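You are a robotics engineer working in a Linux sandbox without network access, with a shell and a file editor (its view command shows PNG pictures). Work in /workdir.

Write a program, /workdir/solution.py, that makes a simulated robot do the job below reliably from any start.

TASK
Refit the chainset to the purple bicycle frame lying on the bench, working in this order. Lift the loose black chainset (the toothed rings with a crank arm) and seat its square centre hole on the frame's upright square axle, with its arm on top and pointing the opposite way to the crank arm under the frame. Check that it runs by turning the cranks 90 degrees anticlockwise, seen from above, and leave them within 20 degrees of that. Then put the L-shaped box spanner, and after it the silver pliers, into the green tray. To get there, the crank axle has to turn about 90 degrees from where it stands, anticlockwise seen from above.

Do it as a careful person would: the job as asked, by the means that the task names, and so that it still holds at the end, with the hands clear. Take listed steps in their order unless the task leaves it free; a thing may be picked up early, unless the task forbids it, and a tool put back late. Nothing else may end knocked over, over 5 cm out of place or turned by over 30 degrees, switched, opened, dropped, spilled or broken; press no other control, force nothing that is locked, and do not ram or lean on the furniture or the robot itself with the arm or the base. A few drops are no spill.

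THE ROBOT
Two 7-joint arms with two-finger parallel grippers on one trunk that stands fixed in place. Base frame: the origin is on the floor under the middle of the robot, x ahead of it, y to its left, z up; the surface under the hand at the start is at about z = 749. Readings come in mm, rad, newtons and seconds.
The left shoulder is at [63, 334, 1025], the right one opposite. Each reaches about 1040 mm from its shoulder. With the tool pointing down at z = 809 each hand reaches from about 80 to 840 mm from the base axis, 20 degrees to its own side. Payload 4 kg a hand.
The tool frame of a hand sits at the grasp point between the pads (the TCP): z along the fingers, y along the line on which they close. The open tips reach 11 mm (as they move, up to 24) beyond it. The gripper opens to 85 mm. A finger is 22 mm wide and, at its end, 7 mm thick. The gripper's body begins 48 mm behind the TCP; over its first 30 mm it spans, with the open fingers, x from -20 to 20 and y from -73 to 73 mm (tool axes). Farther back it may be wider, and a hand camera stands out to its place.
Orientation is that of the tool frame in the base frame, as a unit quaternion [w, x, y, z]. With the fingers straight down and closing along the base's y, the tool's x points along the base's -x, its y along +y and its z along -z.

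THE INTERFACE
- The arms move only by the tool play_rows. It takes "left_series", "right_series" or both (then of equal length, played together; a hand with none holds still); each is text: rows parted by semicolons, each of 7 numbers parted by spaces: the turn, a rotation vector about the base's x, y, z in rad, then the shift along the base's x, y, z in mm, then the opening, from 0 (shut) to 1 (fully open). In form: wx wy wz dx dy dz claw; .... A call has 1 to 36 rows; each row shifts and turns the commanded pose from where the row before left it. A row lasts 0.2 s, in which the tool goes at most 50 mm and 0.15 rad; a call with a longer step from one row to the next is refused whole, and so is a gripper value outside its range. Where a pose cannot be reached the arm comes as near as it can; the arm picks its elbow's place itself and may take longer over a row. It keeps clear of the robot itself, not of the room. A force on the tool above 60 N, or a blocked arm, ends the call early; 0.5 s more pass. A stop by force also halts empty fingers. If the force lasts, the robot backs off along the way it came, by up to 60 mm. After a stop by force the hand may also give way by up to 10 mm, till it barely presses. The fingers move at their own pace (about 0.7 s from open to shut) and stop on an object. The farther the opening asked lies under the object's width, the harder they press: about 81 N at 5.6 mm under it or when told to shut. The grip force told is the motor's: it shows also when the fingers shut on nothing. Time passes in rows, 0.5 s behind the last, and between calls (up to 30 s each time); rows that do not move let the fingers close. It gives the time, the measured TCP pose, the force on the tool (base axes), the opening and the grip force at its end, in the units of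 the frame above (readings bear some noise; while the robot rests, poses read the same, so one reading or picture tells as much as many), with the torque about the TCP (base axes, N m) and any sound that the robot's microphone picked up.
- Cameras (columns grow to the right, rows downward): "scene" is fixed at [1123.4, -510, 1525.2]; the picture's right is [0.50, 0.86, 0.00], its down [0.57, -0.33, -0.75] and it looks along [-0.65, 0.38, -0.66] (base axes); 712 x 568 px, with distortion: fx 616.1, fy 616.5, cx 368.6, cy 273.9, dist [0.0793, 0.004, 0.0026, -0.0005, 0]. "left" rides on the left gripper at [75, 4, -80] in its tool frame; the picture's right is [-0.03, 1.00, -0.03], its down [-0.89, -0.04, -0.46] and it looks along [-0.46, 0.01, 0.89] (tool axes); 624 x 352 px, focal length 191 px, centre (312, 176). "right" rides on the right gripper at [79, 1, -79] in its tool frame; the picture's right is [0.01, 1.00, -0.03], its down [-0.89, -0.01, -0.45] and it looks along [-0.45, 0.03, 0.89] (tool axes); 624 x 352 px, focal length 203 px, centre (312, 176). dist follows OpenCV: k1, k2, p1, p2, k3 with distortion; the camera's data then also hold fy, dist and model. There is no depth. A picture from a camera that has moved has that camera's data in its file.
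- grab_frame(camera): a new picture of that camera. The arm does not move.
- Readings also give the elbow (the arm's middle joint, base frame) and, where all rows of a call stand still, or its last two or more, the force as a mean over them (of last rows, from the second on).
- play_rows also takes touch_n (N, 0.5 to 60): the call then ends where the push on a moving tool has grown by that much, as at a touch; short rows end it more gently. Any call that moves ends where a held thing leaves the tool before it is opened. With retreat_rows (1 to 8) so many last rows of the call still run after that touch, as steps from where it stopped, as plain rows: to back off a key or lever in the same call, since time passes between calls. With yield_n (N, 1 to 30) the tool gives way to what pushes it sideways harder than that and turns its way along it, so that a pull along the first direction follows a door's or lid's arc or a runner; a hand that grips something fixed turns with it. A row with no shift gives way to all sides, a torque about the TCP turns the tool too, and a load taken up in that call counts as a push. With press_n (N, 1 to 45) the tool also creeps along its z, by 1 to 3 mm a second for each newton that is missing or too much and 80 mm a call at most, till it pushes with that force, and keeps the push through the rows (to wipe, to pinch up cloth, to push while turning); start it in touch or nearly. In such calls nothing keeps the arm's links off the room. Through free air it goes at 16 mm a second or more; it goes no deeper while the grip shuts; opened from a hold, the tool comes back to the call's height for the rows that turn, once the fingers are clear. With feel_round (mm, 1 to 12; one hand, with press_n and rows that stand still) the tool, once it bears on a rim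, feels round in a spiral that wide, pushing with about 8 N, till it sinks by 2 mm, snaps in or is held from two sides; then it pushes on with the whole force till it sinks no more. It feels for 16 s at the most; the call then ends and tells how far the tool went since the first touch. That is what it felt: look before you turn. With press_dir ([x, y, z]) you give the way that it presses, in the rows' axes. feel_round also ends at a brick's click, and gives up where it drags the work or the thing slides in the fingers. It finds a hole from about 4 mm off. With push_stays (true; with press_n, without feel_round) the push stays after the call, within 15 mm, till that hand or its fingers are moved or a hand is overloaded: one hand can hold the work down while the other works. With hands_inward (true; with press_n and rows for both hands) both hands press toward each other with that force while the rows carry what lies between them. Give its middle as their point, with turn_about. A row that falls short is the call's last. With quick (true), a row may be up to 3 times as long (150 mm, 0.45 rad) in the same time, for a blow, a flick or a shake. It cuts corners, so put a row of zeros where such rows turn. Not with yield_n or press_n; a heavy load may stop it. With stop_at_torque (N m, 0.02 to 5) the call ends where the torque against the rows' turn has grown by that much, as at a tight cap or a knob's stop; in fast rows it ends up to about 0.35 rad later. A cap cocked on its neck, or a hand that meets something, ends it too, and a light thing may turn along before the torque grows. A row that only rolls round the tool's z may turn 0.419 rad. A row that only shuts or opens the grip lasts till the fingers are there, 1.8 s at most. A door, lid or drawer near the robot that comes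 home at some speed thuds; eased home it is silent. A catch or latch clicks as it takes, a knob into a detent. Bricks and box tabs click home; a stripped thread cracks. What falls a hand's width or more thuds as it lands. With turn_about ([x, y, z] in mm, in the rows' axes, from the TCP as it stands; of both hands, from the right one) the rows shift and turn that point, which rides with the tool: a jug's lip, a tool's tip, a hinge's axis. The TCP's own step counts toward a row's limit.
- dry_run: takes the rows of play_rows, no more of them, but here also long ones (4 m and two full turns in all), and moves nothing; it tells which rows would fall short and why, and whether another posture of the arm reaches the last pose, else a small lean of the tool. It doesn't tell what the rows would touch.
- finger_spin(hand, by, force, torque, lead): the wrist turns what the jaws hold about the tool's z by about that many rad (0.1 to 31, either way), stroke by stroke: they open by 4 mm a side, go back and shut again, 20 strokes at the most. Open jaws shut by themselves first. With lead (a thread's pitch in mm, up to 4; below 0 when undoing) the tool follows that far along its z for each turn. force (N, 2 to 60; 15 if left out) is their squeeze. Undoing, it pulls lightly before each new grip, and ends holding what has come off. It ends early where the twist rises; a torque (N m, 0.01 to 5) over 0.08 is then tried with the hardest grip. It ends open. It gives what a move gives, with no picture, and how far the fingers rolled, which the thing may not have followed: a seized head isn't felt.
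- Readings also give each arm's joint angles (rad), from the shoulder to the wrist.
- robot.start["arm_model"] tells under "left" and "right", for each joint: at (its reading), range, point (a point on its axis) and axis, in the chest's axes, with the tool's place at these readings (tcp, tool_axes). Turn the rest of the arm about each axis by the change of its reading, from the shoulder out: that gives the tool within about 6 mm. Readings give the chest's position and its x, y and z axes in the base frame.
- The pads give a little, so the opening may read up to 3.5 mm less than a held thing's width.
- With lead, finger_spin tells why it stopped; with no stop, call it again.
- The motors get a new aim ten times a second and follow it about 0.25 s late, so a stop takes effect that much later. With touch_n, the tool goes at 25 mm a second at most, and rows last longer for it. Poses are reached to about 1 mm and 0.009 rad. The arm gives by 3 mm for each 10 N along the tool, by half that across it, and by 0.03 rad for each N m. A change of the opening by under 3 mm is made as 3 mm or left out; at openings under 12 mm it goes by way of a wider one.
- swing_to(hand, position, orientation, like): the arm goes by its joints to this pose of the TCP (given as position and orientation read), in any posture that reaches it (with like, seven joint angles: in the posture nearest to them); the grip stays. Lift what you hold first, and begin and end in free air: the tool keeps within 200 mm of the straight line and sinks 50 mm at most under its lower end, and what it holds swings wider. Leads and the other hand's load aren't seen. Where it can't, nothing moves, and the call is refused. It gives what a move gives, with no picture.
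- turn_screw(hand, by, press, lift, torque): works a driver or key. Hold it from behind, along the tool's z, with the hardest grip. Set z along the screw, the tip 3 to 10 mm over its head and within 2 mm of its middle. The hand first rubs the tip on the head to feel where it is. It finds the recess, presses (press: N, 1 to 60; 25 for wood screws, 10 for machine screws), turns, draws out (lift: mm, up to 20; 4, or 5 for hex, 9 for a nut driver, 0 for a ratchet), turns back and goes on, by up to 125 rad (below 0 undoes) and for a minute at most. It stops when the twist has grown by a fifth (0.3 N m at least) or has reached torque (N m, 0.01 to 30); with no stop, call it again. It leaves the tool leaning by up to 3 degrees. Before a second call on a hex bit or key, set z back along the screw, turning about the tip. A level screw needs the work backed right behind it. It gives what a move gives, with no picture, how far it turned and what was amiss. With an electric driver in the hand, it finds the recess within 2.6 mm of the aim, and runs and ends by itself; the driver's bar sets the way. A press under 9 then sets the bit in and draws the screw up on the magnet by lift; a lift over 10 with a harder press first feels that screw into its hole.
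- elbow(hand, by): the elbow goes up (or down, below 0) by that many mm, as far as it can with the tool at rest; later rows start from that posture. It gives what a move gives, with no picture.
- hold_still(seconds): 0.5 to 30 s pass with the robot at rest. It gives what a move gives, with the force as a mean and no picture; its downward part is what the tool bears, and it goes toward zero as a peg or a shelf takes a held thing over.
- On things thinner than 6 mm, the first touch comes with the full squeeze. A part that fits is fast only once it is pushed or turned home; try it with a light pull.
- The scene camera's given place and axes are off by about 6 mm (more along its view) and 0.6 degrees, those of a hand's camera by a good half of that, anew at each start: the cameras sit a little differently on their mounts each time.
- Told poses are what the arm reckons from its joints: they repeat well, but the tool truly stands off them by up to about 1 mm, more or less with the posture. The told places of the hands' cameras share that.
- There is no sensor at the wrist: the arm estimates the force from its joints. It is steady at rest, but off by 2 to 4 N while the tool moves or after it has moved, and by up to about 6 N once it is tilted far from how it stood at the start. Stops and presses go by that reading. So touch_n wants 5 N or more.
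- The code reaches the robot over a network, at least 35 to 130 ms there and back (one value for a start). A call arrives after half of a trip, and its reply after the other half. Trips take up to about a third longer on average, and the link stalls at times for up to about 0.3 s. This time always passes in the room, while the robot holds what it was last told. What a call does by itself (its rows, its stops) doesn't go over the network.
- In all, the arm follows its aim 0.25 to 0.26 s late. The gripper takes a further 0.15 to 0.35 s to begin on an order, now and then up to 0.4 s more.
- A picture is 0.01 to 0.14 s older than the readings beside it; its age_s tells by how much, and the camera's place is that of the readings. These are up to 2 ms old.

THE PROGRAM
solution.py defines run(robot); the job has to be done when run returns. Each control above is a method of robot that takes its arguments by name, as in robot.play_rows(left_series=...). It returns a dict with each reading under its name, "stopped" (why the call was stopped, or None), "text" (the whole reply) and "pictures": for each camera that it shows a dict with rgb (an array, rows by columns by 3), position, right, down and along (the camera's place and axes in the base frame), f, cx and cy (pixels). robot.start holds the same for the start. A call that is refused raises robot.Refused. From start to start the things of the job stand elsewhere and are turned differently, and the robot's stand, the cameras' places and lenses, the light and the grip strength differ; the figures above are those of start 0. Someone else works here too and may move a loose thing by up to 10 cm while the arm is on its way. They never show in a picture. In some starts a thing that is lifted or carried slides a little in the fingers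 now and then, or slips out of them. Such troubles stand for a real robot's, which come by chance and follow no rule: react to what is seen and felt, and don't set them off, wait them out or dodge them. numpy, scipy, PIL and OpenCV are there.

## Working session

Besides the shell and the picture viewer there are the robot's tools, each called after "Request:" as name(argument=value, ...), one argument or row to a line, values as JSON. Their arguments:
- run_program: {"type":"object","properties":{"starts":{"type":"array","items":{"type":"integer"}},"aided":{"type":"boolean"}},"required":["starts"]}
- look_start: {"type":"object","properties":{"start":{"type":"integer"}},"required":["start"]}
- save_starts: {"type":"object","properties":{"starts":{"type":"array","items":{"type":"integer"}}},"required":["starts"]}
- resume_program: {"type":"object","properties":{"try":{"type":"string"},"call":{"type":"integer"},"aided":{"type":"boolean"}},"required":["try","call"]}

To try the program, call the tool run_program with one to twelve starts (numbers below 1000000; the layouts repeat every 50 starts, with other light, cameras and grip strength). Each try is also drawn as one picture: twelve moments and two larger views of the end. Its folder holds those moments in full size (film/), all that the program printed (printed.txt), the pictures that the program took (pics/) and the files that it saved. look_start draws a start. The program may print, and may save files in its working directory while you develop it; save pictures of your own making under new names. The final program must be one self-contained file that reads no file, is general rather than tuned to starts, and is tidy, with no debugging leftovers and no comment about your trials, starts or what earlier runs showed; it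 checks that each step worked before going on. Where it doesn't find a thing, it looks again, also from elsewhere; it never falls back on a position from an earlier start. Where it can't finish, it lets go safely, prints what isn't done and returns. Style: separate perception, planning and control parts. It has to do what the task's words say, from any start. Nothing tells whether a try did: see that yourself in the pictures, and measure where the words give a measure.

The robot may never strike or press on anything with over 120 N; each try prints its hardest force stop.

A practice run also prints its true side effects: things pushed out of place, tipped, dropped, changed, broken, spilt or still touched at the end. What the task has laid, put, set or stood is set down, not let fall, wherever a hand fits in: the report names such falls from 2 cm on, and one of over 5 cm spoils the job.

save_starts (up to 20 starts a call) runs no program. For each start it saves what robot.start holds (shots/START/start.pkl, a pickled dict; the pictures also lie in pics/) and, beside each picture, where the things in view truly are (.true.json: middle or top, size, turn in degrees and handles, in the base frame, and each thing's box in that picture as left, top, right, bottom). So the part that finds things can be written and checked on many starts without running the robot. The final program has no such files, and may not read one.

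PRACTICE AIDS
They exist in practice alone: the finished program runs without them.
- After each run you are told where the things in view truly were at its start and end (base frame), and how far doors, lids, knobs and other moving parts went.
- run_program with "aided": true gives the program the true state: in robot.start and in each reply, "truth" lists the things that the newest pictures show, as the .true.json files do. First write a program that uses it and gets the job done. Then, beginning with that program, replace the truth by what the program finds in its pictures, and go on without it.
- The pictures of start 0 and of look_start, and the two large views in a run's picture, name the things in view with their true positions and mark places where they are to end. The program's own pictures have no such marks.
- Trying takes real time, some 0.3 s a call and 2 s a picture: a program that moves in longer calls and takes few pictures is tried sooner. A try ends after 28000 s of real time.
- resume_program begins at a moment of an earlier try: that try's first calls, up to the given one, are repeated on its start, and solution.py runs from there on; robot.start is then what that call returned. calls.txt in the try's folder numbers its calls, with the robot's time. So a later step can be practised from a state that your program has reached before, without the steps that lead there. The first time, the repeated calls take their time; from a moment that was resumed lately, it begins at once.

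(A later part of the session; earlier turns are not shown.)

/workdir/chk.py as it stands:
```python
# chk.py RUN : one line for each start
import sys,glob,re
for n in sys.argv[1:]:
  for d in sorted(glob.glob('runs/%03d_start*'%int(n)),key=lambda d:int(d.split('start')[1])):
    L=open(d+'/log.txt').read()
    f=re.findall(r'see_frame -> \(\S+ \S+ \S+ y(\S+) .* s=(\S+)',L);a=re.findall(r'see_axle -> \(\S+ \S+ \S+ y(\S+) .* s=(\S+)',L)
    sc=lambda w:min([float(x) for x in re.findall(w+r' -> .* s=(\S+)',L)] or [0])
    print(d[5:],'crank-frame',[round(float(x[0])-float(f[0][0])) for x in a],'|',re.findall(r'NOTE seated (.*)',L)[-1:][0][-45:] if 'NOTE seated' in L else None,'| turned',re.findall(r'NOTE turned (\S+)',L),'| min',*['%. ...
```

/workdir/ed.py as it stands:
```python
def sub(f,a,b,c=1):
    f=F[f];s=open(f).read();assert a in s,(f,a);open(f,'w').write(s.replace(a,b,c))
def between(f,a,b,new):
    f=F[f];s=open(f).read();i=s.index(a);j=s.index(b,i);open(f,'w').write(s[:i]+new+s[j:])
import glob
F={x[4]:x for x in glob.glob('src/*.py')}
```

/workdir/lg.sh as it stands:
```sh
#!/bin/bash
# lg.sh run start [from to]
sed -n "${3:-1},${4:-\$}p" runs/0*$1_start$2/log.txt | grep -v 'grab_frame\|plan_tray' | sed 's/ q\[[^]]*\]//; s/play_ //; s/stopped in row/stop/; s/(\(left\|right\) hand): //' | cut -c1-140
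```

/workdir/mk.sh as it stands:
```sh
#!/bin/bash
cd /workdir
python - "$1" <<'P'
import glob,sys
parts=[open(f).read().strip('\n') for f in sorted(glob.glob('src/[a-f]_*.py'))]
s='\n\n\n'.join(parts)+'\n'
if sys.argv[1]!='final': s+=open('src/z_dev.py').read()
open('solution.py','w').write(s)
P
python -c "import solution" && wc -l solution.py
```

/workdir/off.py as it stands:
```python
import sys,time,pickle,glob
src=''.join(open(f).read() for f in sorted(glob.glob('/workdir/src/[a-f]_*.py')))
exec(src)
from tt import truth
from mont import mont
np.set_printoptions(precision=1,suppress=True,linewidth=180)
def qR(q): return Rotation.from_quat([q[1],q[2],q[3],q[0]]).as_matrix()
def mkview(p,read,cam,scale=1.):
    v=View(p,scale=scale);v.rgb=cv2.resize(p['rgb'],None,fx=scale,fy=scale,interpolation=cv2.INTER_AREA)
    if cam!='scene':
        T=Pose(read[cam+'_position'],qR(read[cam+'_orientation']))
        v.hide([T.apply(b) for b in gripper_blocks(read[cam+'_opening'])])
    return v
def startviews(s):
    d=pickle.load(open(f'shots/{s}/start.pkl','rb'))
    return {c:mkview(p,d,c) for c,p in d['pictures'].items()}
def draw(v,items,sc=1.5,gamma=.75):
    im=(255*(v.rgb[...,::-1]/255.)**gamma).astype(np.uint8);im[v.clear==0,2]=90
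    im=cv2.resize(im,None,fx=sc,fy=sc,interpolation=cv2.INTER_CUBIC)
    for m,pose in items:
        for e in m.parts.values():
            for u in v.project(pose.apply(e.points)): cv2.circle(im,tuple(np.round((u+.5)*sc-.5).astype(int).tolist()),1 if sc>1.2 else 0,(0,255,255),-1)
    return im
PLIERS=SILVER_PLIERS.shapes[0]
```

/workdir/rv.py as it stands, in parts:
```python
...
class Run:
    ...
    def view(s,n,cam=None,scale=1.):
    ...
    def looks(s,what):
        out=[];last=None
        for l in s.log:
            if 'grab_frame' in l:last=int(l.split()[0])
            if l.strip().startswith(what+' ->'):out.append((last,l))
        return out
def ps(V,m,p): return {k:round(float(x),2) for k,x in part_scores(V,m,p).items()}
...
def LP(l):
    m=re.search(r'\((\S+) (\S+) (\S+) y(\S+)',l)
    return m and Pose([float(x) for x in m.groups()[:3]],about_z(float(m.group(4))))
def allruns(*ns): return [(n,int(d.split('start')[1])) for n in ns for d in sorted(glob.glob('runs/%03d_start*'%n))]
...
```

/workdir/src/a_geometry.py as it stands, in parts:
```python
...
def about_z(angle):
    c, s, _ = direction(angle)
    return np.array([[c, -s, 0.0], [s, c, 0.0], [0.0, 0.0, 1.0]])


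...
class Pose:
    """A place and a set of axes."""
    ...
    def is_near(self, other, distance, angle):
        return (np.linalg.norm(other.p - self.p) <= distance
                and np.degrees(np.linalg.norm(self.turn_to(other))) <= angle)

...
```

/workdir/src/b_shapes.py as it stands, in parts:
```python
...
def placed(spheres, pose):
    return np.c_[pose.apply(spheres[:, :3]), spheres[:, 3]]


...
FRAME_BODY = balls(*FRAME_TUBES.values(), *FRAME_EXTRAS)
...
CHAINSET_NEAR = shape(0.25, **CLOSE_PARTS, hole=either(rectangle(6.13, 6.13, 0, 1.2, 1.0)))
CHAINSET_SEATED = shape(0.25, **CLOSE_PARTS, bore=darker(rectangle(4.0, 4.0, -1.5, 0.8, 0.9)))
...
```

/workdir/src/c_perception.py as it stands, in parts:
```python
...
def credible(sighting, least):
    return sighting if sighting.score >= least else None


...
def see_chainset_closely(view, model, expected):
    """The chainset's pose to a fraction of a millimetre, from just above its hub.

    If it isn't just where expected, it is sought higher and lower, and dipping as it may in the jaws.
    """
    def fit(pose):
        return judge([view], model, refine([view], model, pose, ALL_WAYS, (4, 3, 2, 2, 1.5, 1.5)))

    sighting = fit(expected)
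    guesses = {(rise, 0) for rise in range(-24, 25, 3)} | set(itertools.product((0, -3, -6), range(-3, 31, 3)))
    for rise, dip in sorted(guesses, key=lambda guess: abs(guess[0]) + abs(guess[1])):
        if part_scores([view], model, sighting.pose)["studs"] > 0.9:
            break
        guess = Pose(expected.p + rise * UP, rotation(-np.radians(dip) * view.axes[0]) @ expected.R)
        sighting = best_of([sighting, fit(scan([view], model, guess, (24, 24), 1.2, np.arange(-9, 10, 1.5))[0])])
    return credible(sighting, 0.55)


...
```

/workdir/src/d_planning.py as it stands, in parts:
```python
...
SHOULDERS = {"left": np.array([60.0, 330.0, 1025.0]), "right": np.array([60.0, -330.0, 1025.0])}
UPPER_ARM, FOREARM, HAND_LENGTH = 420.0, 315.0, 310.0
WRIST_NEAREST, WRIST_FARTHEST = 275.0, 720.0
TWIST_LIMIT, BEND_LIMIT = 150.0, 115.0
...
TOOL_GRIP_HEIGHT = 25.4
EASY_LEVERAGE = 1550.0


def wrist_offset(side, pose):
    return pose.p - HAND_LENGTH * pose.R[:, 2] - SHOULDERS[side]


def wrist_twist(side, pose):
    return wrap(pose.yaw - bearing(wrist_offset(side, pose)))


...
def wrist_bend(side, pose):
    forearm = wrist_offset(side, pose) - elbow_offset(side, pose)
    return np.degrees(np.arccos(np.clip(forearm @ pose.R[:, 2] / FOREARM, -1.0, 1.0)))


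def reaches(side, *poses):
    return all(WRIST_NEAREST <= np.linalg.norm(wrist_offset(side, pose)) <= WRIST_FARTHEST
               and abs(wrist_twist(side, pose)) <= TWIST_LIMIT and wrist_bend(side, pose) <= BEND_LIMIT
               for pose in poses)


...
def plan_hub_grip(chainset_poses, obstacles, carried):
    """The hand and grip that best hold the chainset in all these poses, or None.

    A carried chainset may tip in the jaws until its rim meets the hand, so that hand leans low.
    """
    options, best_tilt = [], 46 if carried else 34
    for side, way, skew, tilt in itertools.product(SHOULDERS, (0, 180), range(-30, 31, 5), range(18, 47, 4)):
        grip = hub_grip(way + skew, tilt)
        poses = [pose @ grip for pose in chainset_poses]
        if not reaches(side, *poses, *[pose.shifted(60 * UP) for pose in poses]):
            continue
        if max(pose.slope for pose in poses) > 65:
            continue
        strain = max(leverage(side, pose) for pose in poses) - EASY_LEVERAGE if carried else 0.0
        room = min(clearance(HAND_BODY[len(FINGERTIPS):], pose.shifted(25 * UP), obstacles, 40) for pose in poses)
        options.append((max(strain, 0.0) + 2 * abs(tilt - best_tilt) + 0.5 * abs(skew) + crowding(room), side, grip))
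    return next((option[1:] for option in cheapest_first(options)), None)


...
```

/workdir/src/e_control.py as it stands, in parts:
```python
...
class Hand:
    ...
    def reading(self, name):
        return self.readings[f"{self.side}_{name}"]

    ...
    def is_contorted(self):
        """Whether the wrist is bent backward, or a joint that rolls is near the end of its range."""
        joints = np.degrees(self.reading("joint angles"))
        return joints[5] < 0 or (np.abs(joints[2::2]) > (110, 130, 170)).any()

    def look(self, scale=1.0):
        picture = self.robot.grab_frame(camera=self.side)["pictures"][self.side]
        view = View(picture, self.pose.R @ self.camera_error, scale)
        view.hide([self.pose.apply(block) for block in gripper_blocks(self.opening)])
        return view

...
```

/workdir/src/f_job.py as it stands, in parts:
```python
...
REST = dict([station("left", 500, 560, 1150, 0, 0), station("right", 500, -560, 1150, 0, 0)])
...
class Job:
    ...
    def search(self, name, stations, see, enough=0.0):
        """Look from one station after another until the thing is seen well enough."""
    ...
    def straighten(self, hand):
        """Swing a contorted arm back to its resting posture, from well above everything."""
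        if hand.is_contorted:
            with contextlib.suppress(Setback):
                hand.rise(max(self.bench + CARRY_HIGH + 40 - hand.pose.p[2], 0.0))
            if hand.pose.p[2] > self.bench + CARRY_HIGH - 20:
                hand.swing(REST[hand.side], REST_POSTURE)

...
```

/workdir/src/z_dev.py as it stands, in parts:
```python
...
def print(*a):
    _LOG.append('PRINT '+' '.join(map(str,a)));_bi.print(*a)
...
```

```bash
cd /workdir && grep -v 'grab_frame\|plan_tray' runs/025_start50/log.txt | grep -A34 'row 21/26' | sed 's/play_ //; s/ F\[[^]]*\]//' | cut -c1-130; ./lg.sh 25 73 | sed -n 20,36p;  ./lg.sh 25 72 | grep -A28 'row 15/20' | grep 'see_tool \|rejected' | head -5; python3 chk.py 25
```

```text
PRINT Setback: the left arm stopped: FORCED S row 21/26
92 t191 l n2  (366.5 296.6 865.5 y-79.7 t0.2) op0.0 q[51, 24, 59, 128, -31, 44, 109]  
93 t193 l n2  (366.5 296.6 865.5 y-79.7 t0.2) op16.0 q[51, 24, 59, 128, -31, 44, 109]  
94 t194 l n4  (366.8 296.6 955.2 y-79.7 t0.2) op16.0 q[67, 13, 73, 119, -14, 58, 93]  
95 t196 l n2  (366.9 296.6 955.3 y-79.7 t0.2) op85.1 q[67, 13, 73, 119, -14, 58, 93]  
96 t197 r n2  (499.4 -559.3 1150.0 y0.3 t0.2) op85.1 q[-29, 27, -3, 53, 2, 101, 27]  
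97 t200 l n15  (419.9 361.4 1130.6 y-0.2 t0.4) op85.1 q[58, 17, 86, 86, -17, 93, 27]  
    see_tray -> (397.8 298.0 746.9 y100.3 t0.0) s=0.88  0.2s
    rejected (211.8 12.7 746.9 y-92.2 t0.0) s=0.40
    see_tool -> None  2.3s
    rejected (320.8 224.1 749.9 y99.6 t0.0) s=0.35
    see_tool_in_tray -> None  0.9s
100 t206 l n8  (499.5 150.0 1120.0 y-0.2 t0.2) op85.1 q[60, 34, 76, 66, -34, 102, 6]  
    rejected (373.5 232.6 746.9 y-97.7 t0.0) s=0.68
    see_tool -> None  2.4s
    see_tool_in_tray -> (375.1 230.2 749.9 y-97.1 t0.0) s=0.78  0.9s
102 t215 l n12  (500.4 560.7 1149.9 y0.3 t0.4) op85.1 q[2, 35, 68, 55, -34, 107, 51]  
103 t221 r n26  (375.1 230.1 836.5 y82.7 t0.1) op85.1 q[49, 60, -30, 54, 27, 72, 8]  
    see_tool_closely -> (381.5 224.9 749.9 y-89.9 t0.0) s=0.71  0.6s
105 t223 r n2  (381.0 224.4 820.8 y90.5 t0.2) op85.1 q[48, 61, -32, 56, 29, 70, 15]  
106 t225 r n2  (381.0 224.4 820.6 y90.4 t0.2) op39.7 q[48, 61, -32, 56, 29, 70, 15]  
107 t228 r n30 {'touch_n': 6} (382.3 225.5 776.1 y89.8 t0.0) op39.7 q[48, 64, -30, 57, 30, 66, 14] stopped in row 14 (right hand):
108 t229 r n1  (382.3 225.9 778.9 y90.0 t0.2) op39.7 q[48, 64, -30, 57, 30, 66, 14]  
109 t230 r n2  (382.5 225.8 778.9 y89.8 t0.2) op18.9 q[48, 64, -30, 57, 30, 66, 14]  
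110 t233 r n9  (367.9 291.8 866.0 y100.3 t0.4) op17.9 q[57, 68, -31, 29, 28, 88, 29]  
    see_tray_closely -> (400.4 298.5 746.9 y99.9 t0.0) s=0.96  0.1s
112 t234 r n3  (371.1 293.9 830.8 y100.3 t0.3) op17.9 q[57, 69, -30, 32, 29, 83, 28]  
113 t238 r n32 {'touch_n': 8} (371.4 293.8 777.8 y100.0 t0.7) op17.9 q[56, 72, -30, 36, 29, 76, 27] stopped in row 17 (right hand)
114 t240 r n2  (370.9 293.1 777.9 y99.8 t0.1) op33.9 q[56, 72, -30, 35, 29, 77, 27]  
115 t242 r n4  (371.6 292.5 866.8 y99.8 t0.1) op33.9 q[58, 68, -30, 28, 27, 88, 29]  
116 t244 r n2  (371.6 292.6 866.8 y99.7 t0.2) op85.1 q[58, 68, -30, 28, 27, 88, 29]  
    rejected (370.4 291.9 749.9 y-83.2 t0.0) s=0.52
    see_tool_closely -> None  0.5s
118 t246 r n26  (348.4 247.0 984.6 y99.7 t0.2) op85.1 q[55, 55, -31, 36, 25, 94, 27]  
PRINT Setback: the right arm fell short of its goal
20 t42 r n2  (552.0 -294.3 874.2 y72.4 t45.6) op85.1 F[0.4, -2.1, -0.3]  
21 t44 r n2  (552.0 -294.2 874.1 y72.4 t45.6) op53.1 F[0.4, -1.9, -0.2]  
22 t47 r n27 {'touch_n': 6} (552.2 -294.0 835.2 y72.1 t46.1) op53.1 F[0.8, -1.2, 1.7] stop 17 the force on  
23 t48 r n1  (552.2 -293.9 837.3 y72.1 t46.1) op53.1 F[0.4, -1.4, 0.2]  
24 t50 r n2  (552.2 -294.0 837.4 y71.9 t46.0) op35.5 F[2.7, -2.2, 0.2]  
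25 t53 r n10  (552.0 -293.7 1008.1 y71.9 t45.8) op35.5 F[1.2, -1.6, -9.7]  
    see_chainset_closely -> (554.7 -285.7 991.9 y72.3 t1.9) s=0.83  0.1s
27 t57 r n14  (662.7 -16.6 1008.3 y83.7 t47.7) op35.5 F[1.2, -0.7, -8.0]  
    see_chainset_closely -> (663.4 -7.3 992.9 y82.8 t0.8) s=0.68  5.0s
29 t64 r n2  (664.5 -17.4 996.9 y83.8 t48.6) op35.5 F[1.1, -2.3, -7.4]  
    see_chainset_closely -> (665.1 -7.6 981.5 y83.2 t0.1) s=0.73  0.1s
31 t65 r n2  (664.4 -18.4 984.4 y83.6 t48.6) op35.5 F[0.3, -2.1, -7.8]  
    see_chainset_closely -> (665.2 -8.3 969.1 y83.1 t0.1) s=0.72  0.1s
33 t66 r n2  (663.0 -18.1 981.1 y83.6 t48.6) op35.5 F[1.6, -1.7, -8.3]  
34 t69 r n16 {'touch_n': 8} (663.5 -18.1 948.8 y83.6 t48.6) op35.5 F[0.4, -2.5, -6.1] stop 13 the force on  
35 t73 r n15 {'press_n': 44} (663.0 -18.4 947.6 y84.7 t49.7) op35.5 F[-9.4, -10.6, 35.5]  
36 t75 r n10 {'press_n': 6} (663.1 -18.0 948.4 y83.9 t48.5) op35.5 F[0.8, -1.7, -4.3]  
    rejected (520.9 -732.4 744.1 y38.1 t0.0) s=0.53
    see_tool -> None  2.5s
    rejected (524.8 108.1 747.1 y-44.1 t0.0) s=0.48
    rejected (516.7 55.6 744.1 y-25.6 t0.0) s=0.61
    see_tool -> None  2.4s
025_start50 crank-frame [-93] | snap [0.5 0.1 2.3] | turned ['92.07'] | min 0.44 0.93 0.97 0.76 0.88 0.96 0.85 0.71 | 2nd touch 0
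025_start63 crank-frame [-91] | snap [-0.1 -0.1  0.2] | turned ['91.57'] | min 0.52 0.94 0.90 0.61 0.94 0.79 0.69 0.84 | 2nd touch 0
025_start72 crank-frame [-90] | snap [-0.1 -0.   0.9] | turned ['90.97'] | min 0.41 0.97 0.98 0.82 0.56 0.00 0.68 0.88 | 2nd touch 0
025_start73 crank-frame [-90] | snap [-0.3 -0.2  2.2] | turned ['91.32'] | min 0.51 0.91 0.92 0.68 0.67 0.69 0.77 0.58 | 2nd touch 0
```

```bash
cd /workdir && python3 - <<'E'
from ed import *
sub('d','''               and abs(wrist_twist(side, pose)) <= TWIST_LIMIT and wrist_bend(side, pose) <= BEND_LIMIT
               for pose in poses)''','''               and abs(wrist_twist(side, pose)) <= TWIST_LIMIT and wrist_bend(side, pose) <= BEND_LIMIT
               and np.hypot(*(SHOULDERS[side] + wrist_offset(side, pose) - OTHER_ELBOW[side])[:2]) >= ELBOW_ROOM
               for pose in poses)''')
sub('d','UPPER_ARM, FOREARM,','''OTHER_ELBOW = {"left": np.array([225.0, -410.0, 1400.0]), "right": np.array([225.0, 410.0, 1400.0])}
ELBOW_ROOM = 230.0
UPPER_ARM, FOREARM,''')
between('e','''        """Whether the wrist is bent backward''','    def look(','''        """Whether the elbow stands inward, the wrist is bent backward or a joint has rolled nearly to its end."""
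        joints = np.degrees(self.reading("joint angles"))
        return joints[5] < 0 or (np.abs(joints[2::2]) > (110, 130, 170)).any()

''')
sub('e','Whether the elbow stands inward, the wrist is bent backward or a joint','Whether the wrist is bent backward, or a joint')
sub('f','''        """Swing a contorted arm back to its resting posture, from well above everything."""
        if hand.is_contorted:''','''        """Swing an arm that is contorted, or rests with its elbow inward, to its resting posture."""
        if hand.is_contorted or hand.pose.is_near(REST[hand.side], 8, 3) and abs(hand.reading("elbow")[1]) < 370:''')
E
cat > t21.py <<'E'
from rv import *
for n,s in allruns(13,15,16,18,23,24,25):
    r=Run(n,s)
    for c,l in r.looks('see_chainset_closely'):
        m=re.search(r's=(\S+)',l)
        if m and float(m.group(1))<0.72:
            v=r.view(c);seated=any('press_n' in x for x in r.log[:r.log.index(l)])
            M=CHAINSET_SEATED if seated else CHAINSET_NEAR
            q=see_chainset_closely(v,M,LP(l));print(n,s,c,l.strip()[24:],q and ps([v],M,q.pose))
E
python3 t21.py
```

```text
13 0 27 (692.0 84.6 995.9 y85.9 t0.6) s=0.69  0.1s {'ring': 0.88, 'studs': 0.98, 'hole': 0.52}
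13 4 27 (720.5 73.4 1004.9 y92.8 t0.2) s=0.66  0.1s {'ring': 0.84, 'studs': 0.97, 'hole': 0.49}
13 4 29 (719.2 74.9 994.2 y93.4 t0.1) s=0.61  0.1s {'ring': 0.79, 'studs': 0.97, 'hole': 0.42}
13 4 31 (719.2 74.5 985.0 y93.3 t0.1) s=0.62  0.1s {'ring': 0.86, 'studs': 0.98, 'hole': 0.41}
15 10 37 (650.2 64.8 942.8 y84.0 t0.6) s=0.69  0.1s {'ring': 0.89, 'studs': 0.99, 'bore': 0.52}
15 12 31 (713.5 30.0 978.1 y84.5 t0.2) s=0.66  0.1s {'ring': 0.88, 'studs': 0.98, 'hole': 0.49}
16 18 27 (732.7 81.5 994.1 y87.0 t0.2) s=0.69  0.1s {'ring': 0.86, 'studs': 0.98, 'hole': 0.53}
16 18 31 (733.8 80.6 976.1 y87.4 t0.0) s=0.69  0.1s {'ring': 0.92, 'studs': 0.98, 'hole': 0.52}
16 18 38 (734.5 80.8 938.3 y86.2 t0.4) s=0.68  0.1s {'ring': 0.83, 'studs': 0.97, 'bore': 0.53}
16 24 27 (751.2 48.8 1001.1 y82.9 t0.4) s=0.61  0.1s {'ring': 0.75, 'studs': 0.98, 'hole': 0.45}
16 24 31 (751.1 48.7 982.4 y82.9 t0.2) s=0.62  0.1s {'ring': 0.84, 'studs': 0.98, 'hole': 0.43}
18 28 38 (697.3 55.4 940.8 y87.2 t0.4) s=0.71  0.1s {'ring': 0.87, 'studs': 0.98, 'bore': 0.57}
18 32 27 (732.5 86.1 1002.1 y92.8 t1.2) s=0.65  0.1s {'ring': 0.8, 'studs': 0.97, 'hole': 0.49}
18 32 31 (732.7 86.2 983.3 y93.2 t0.2) s=0.71  0.1s {'ring': 0.85, 'studs': 0.98, 'hole': 0.57}
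18 34 29 (660.1 144.4 978.4 y88.1 t0.4) s=0.60  0.1s {'ring': 0.91, 'studs': 0.94, 'hole': 0.38}
18 34 31 (661.9 142.1 972.3 y88.3 t0.2) s=0.58  0.1s {'ring': 0.91, 'studs': 0.94, 'hole': 0.36}
18 39 31 (714.0 -10.5 978.1 y76.2 t0.5) s=0.69  0.1s {'ring': 0.81, 'studs': 0.99, 'hole': 0.54}
23 53 27 (739.4 98.7 990.0 y90.5 t0.3) s=0.71  0.1s {'ring': 0.81, 'studs': 0.97, 'hole': 0.59}
23 53 29 (739.3 99.4 980.7 y90.5 t0.1) s=0.64  0.1s {'ring': 0.83, 'studs': 0.96, 'hole': 0.46}
23 59 36 (651.3 36.1 938.7 y81.6 t0.2) s=0.71  0.1s {'ring': 0.92, 'studs': 0.98, 'bore': 0.55}
23 63 36 (668.2 -9.3 936.3 y82.4 t0.0) s=0.61  0.1s {'ring': 0.73, 'studs': 0.95, 'bore': 0.46}
24 52 71 (636.9 -201.7 803.2 y94.5 t16.2) s=0.67  0.1s {'ring': 0.82, 'studs': 0.95, 'hole': 0.51}
24 52 79 (734.4 34.9 1005.1 y84.8 t0.3) s=0.70  0.1s {'ring': 0.81, 'studs': 0.97, 'hole': 0.57}
24 54 27 (726.3 74.5 1003.4 y90.3 t0.6) s=0.60  0.1s {'ring': 0.8, 'studs': 0.98, 'hole': 0.41}
24 54 29 (724.5 76.0 993.7 y90.3 t0.2) s=0.66  0.1s {'ring': 0.88, 'studs': 0.98, 'hole': 0.48}
24 63 38 (668.1 -9.1 936.3 y82.5 t0.1) s=0.62  0.1s {'ring': 0.75, 'studs': 0.95, 'bore': 0.47}
25 63 30 (667.9 -9.6 987.9 y82.1 t0.3) s=0.67  5.1s {'ring': 0.79, 'studs': 0.75, 'hole': 0.61}
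25 63 32 (669.1 -8.3 976.4 y82.2 t0.4) s=0.61  5.2s {'ring': 0.83, 'studs': 0.52, 'hole': 0.7}
25 73 28 (663.4 -7.3 992.9 y82.8 t0.8) s=0.68  5.0s {'ring': 0.81, 'studs': 0.86, 'hole': 0.58}
```

```bash
cd /workdir && cat > t22.py <<'E'
from rv import *
ims=[]
for n,s,c in [(25,63,32),(25,73,28)]:
    r=Run(n,s);l=dict(r.looks('see_chainset_closely'))[c];v=r.view(c);q=see_chainset_closely(v,CHAINSET_NEAR,LP(l));ims.append(draw(v,[(CHAINSET_NEAR,q.pose)],2)[150:,200:1050]);print(r.looks('plan_hub_grip')[0])
cv2.imwrite('v/a.png',np.hstack(ims))
E
python3 t22.py
```

```text
(7, '    plan_hub_grip -> [right (-8.6 -0.0 16.6 y0.0 t46.0)]  0.1s')
(7, '    plan_hub_grip -> [right (-8.6 -0.0 16.6 y0.0 t46.0)]  0.1s')
```

View /workdir/v/a.png

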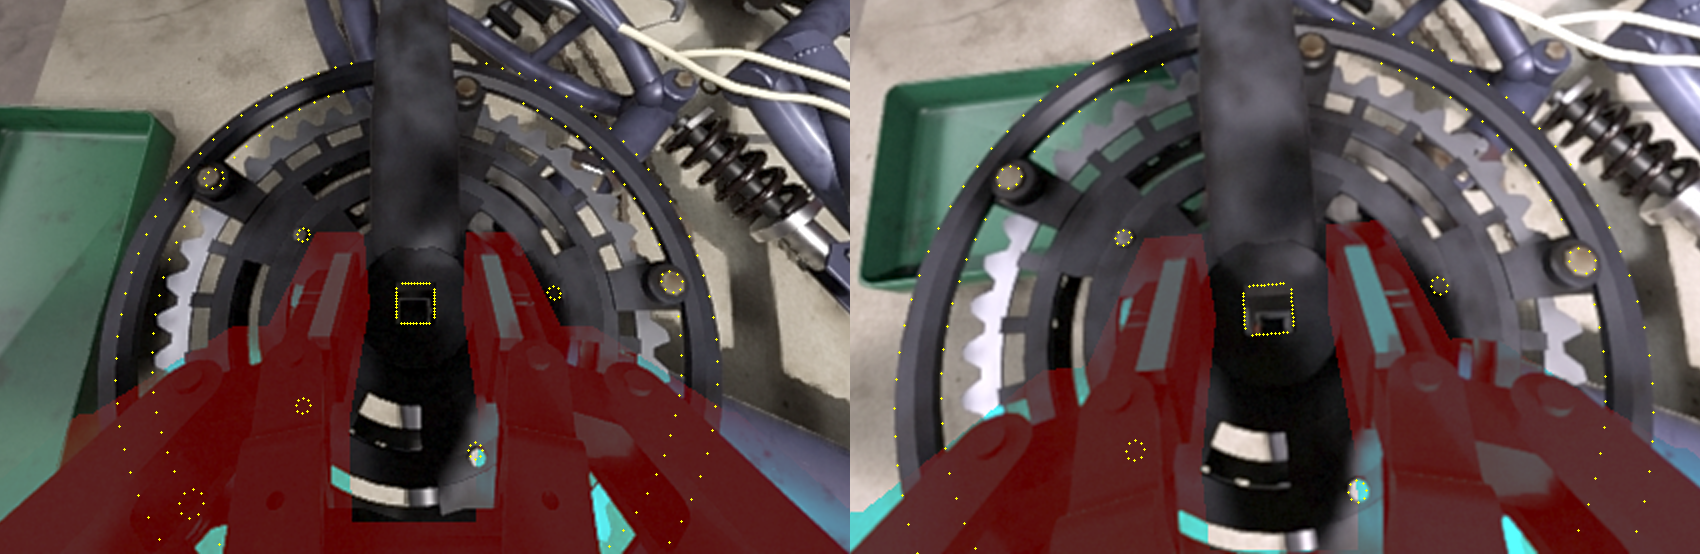

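```bash
cd /workdir && python3 - <<'E'
from ed import *
sub('d','EASY_LEVERAGE = 1550.0\n','')
sub('d','''    A carried chainset may tip in the jaws until its rim meets the hand, so that hand leans low.
    """
    options, best_tilt = [], 46 if carried else 34
''','''    For carrying, the hand leans low: that spares the shoulder and limits how far the load can tip.
    """
    options = []
''')
sub('d','for pose in poses) - EASY_LEVERAGE if carried','for pose in poses) if carried')
sub('d','(max(strain, 0.0) + 2 * abs(tilt - best_tilt)','(strain + 2 * abs(tilt - 34)')
sub('c','''["studs"] > 0.9:
            break
''','''["studs"] > 0.9:
            return credible(sighting, 0.45)
''')
E
cat > t23.py <<'E'
from rv import *
for n,s in allruns(13,15,16,18):
    r=Run(n,s);fr=LP(r.looks('see_frame')[0][1]);ch=LP(r.looks('see_chainset')[0][1]);old=r.looks('plan_hub_grip')[0][1]
    side,g=plan_hub_grip([ch,fr@Pose([0,0,0],about_z(88))],placed(FRAME_BODY,fr),True)
    o=re.search(r'\[(\w+) .* y(\S+) t(\S+)\)',old).groups()
    if (side,round(g.yaw),round(g.slope))!=(o[0],round(float(o[1])),round(float(o[2]))) or round(g.slope)!=46: print(s,o,side,round(g.yaw),round(g.slope))
E
python3 t23.py; ./mk.sh
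```

```text
10 ('right', '-15.0', '34.0') right -30 46
11 ('left', '-150.0', '42.0') left -150 46
13 ('right', '-5.0', '34.0') right -30 46
15 ('left', '-150.0', '46.0') right -30 46
9 ('right', '-5.0', '34.0') right -30 46
19 ('left', '-150.0', '38.0') left -150 46
23 ('right', '-5.0', '34.0') right -30 46
61 ('left', '-150.0', '42.0') left -150 46
65 ('left', '-150.0', '42.0') right -30 46
28 ('right', '-30.0', '42.0') right -30 46
31 ('right', '-30.0', '38.0') right -30 46
33 ('right', '-30.0', '42.0') right -30 46
35 ('left', '-175.0', '34.0') left -150 46
38 ('right', '-30.0', '38.0') right -30 46
39 ('right', '-30.0', '38.0') right -30 46
1632 solution.py
```

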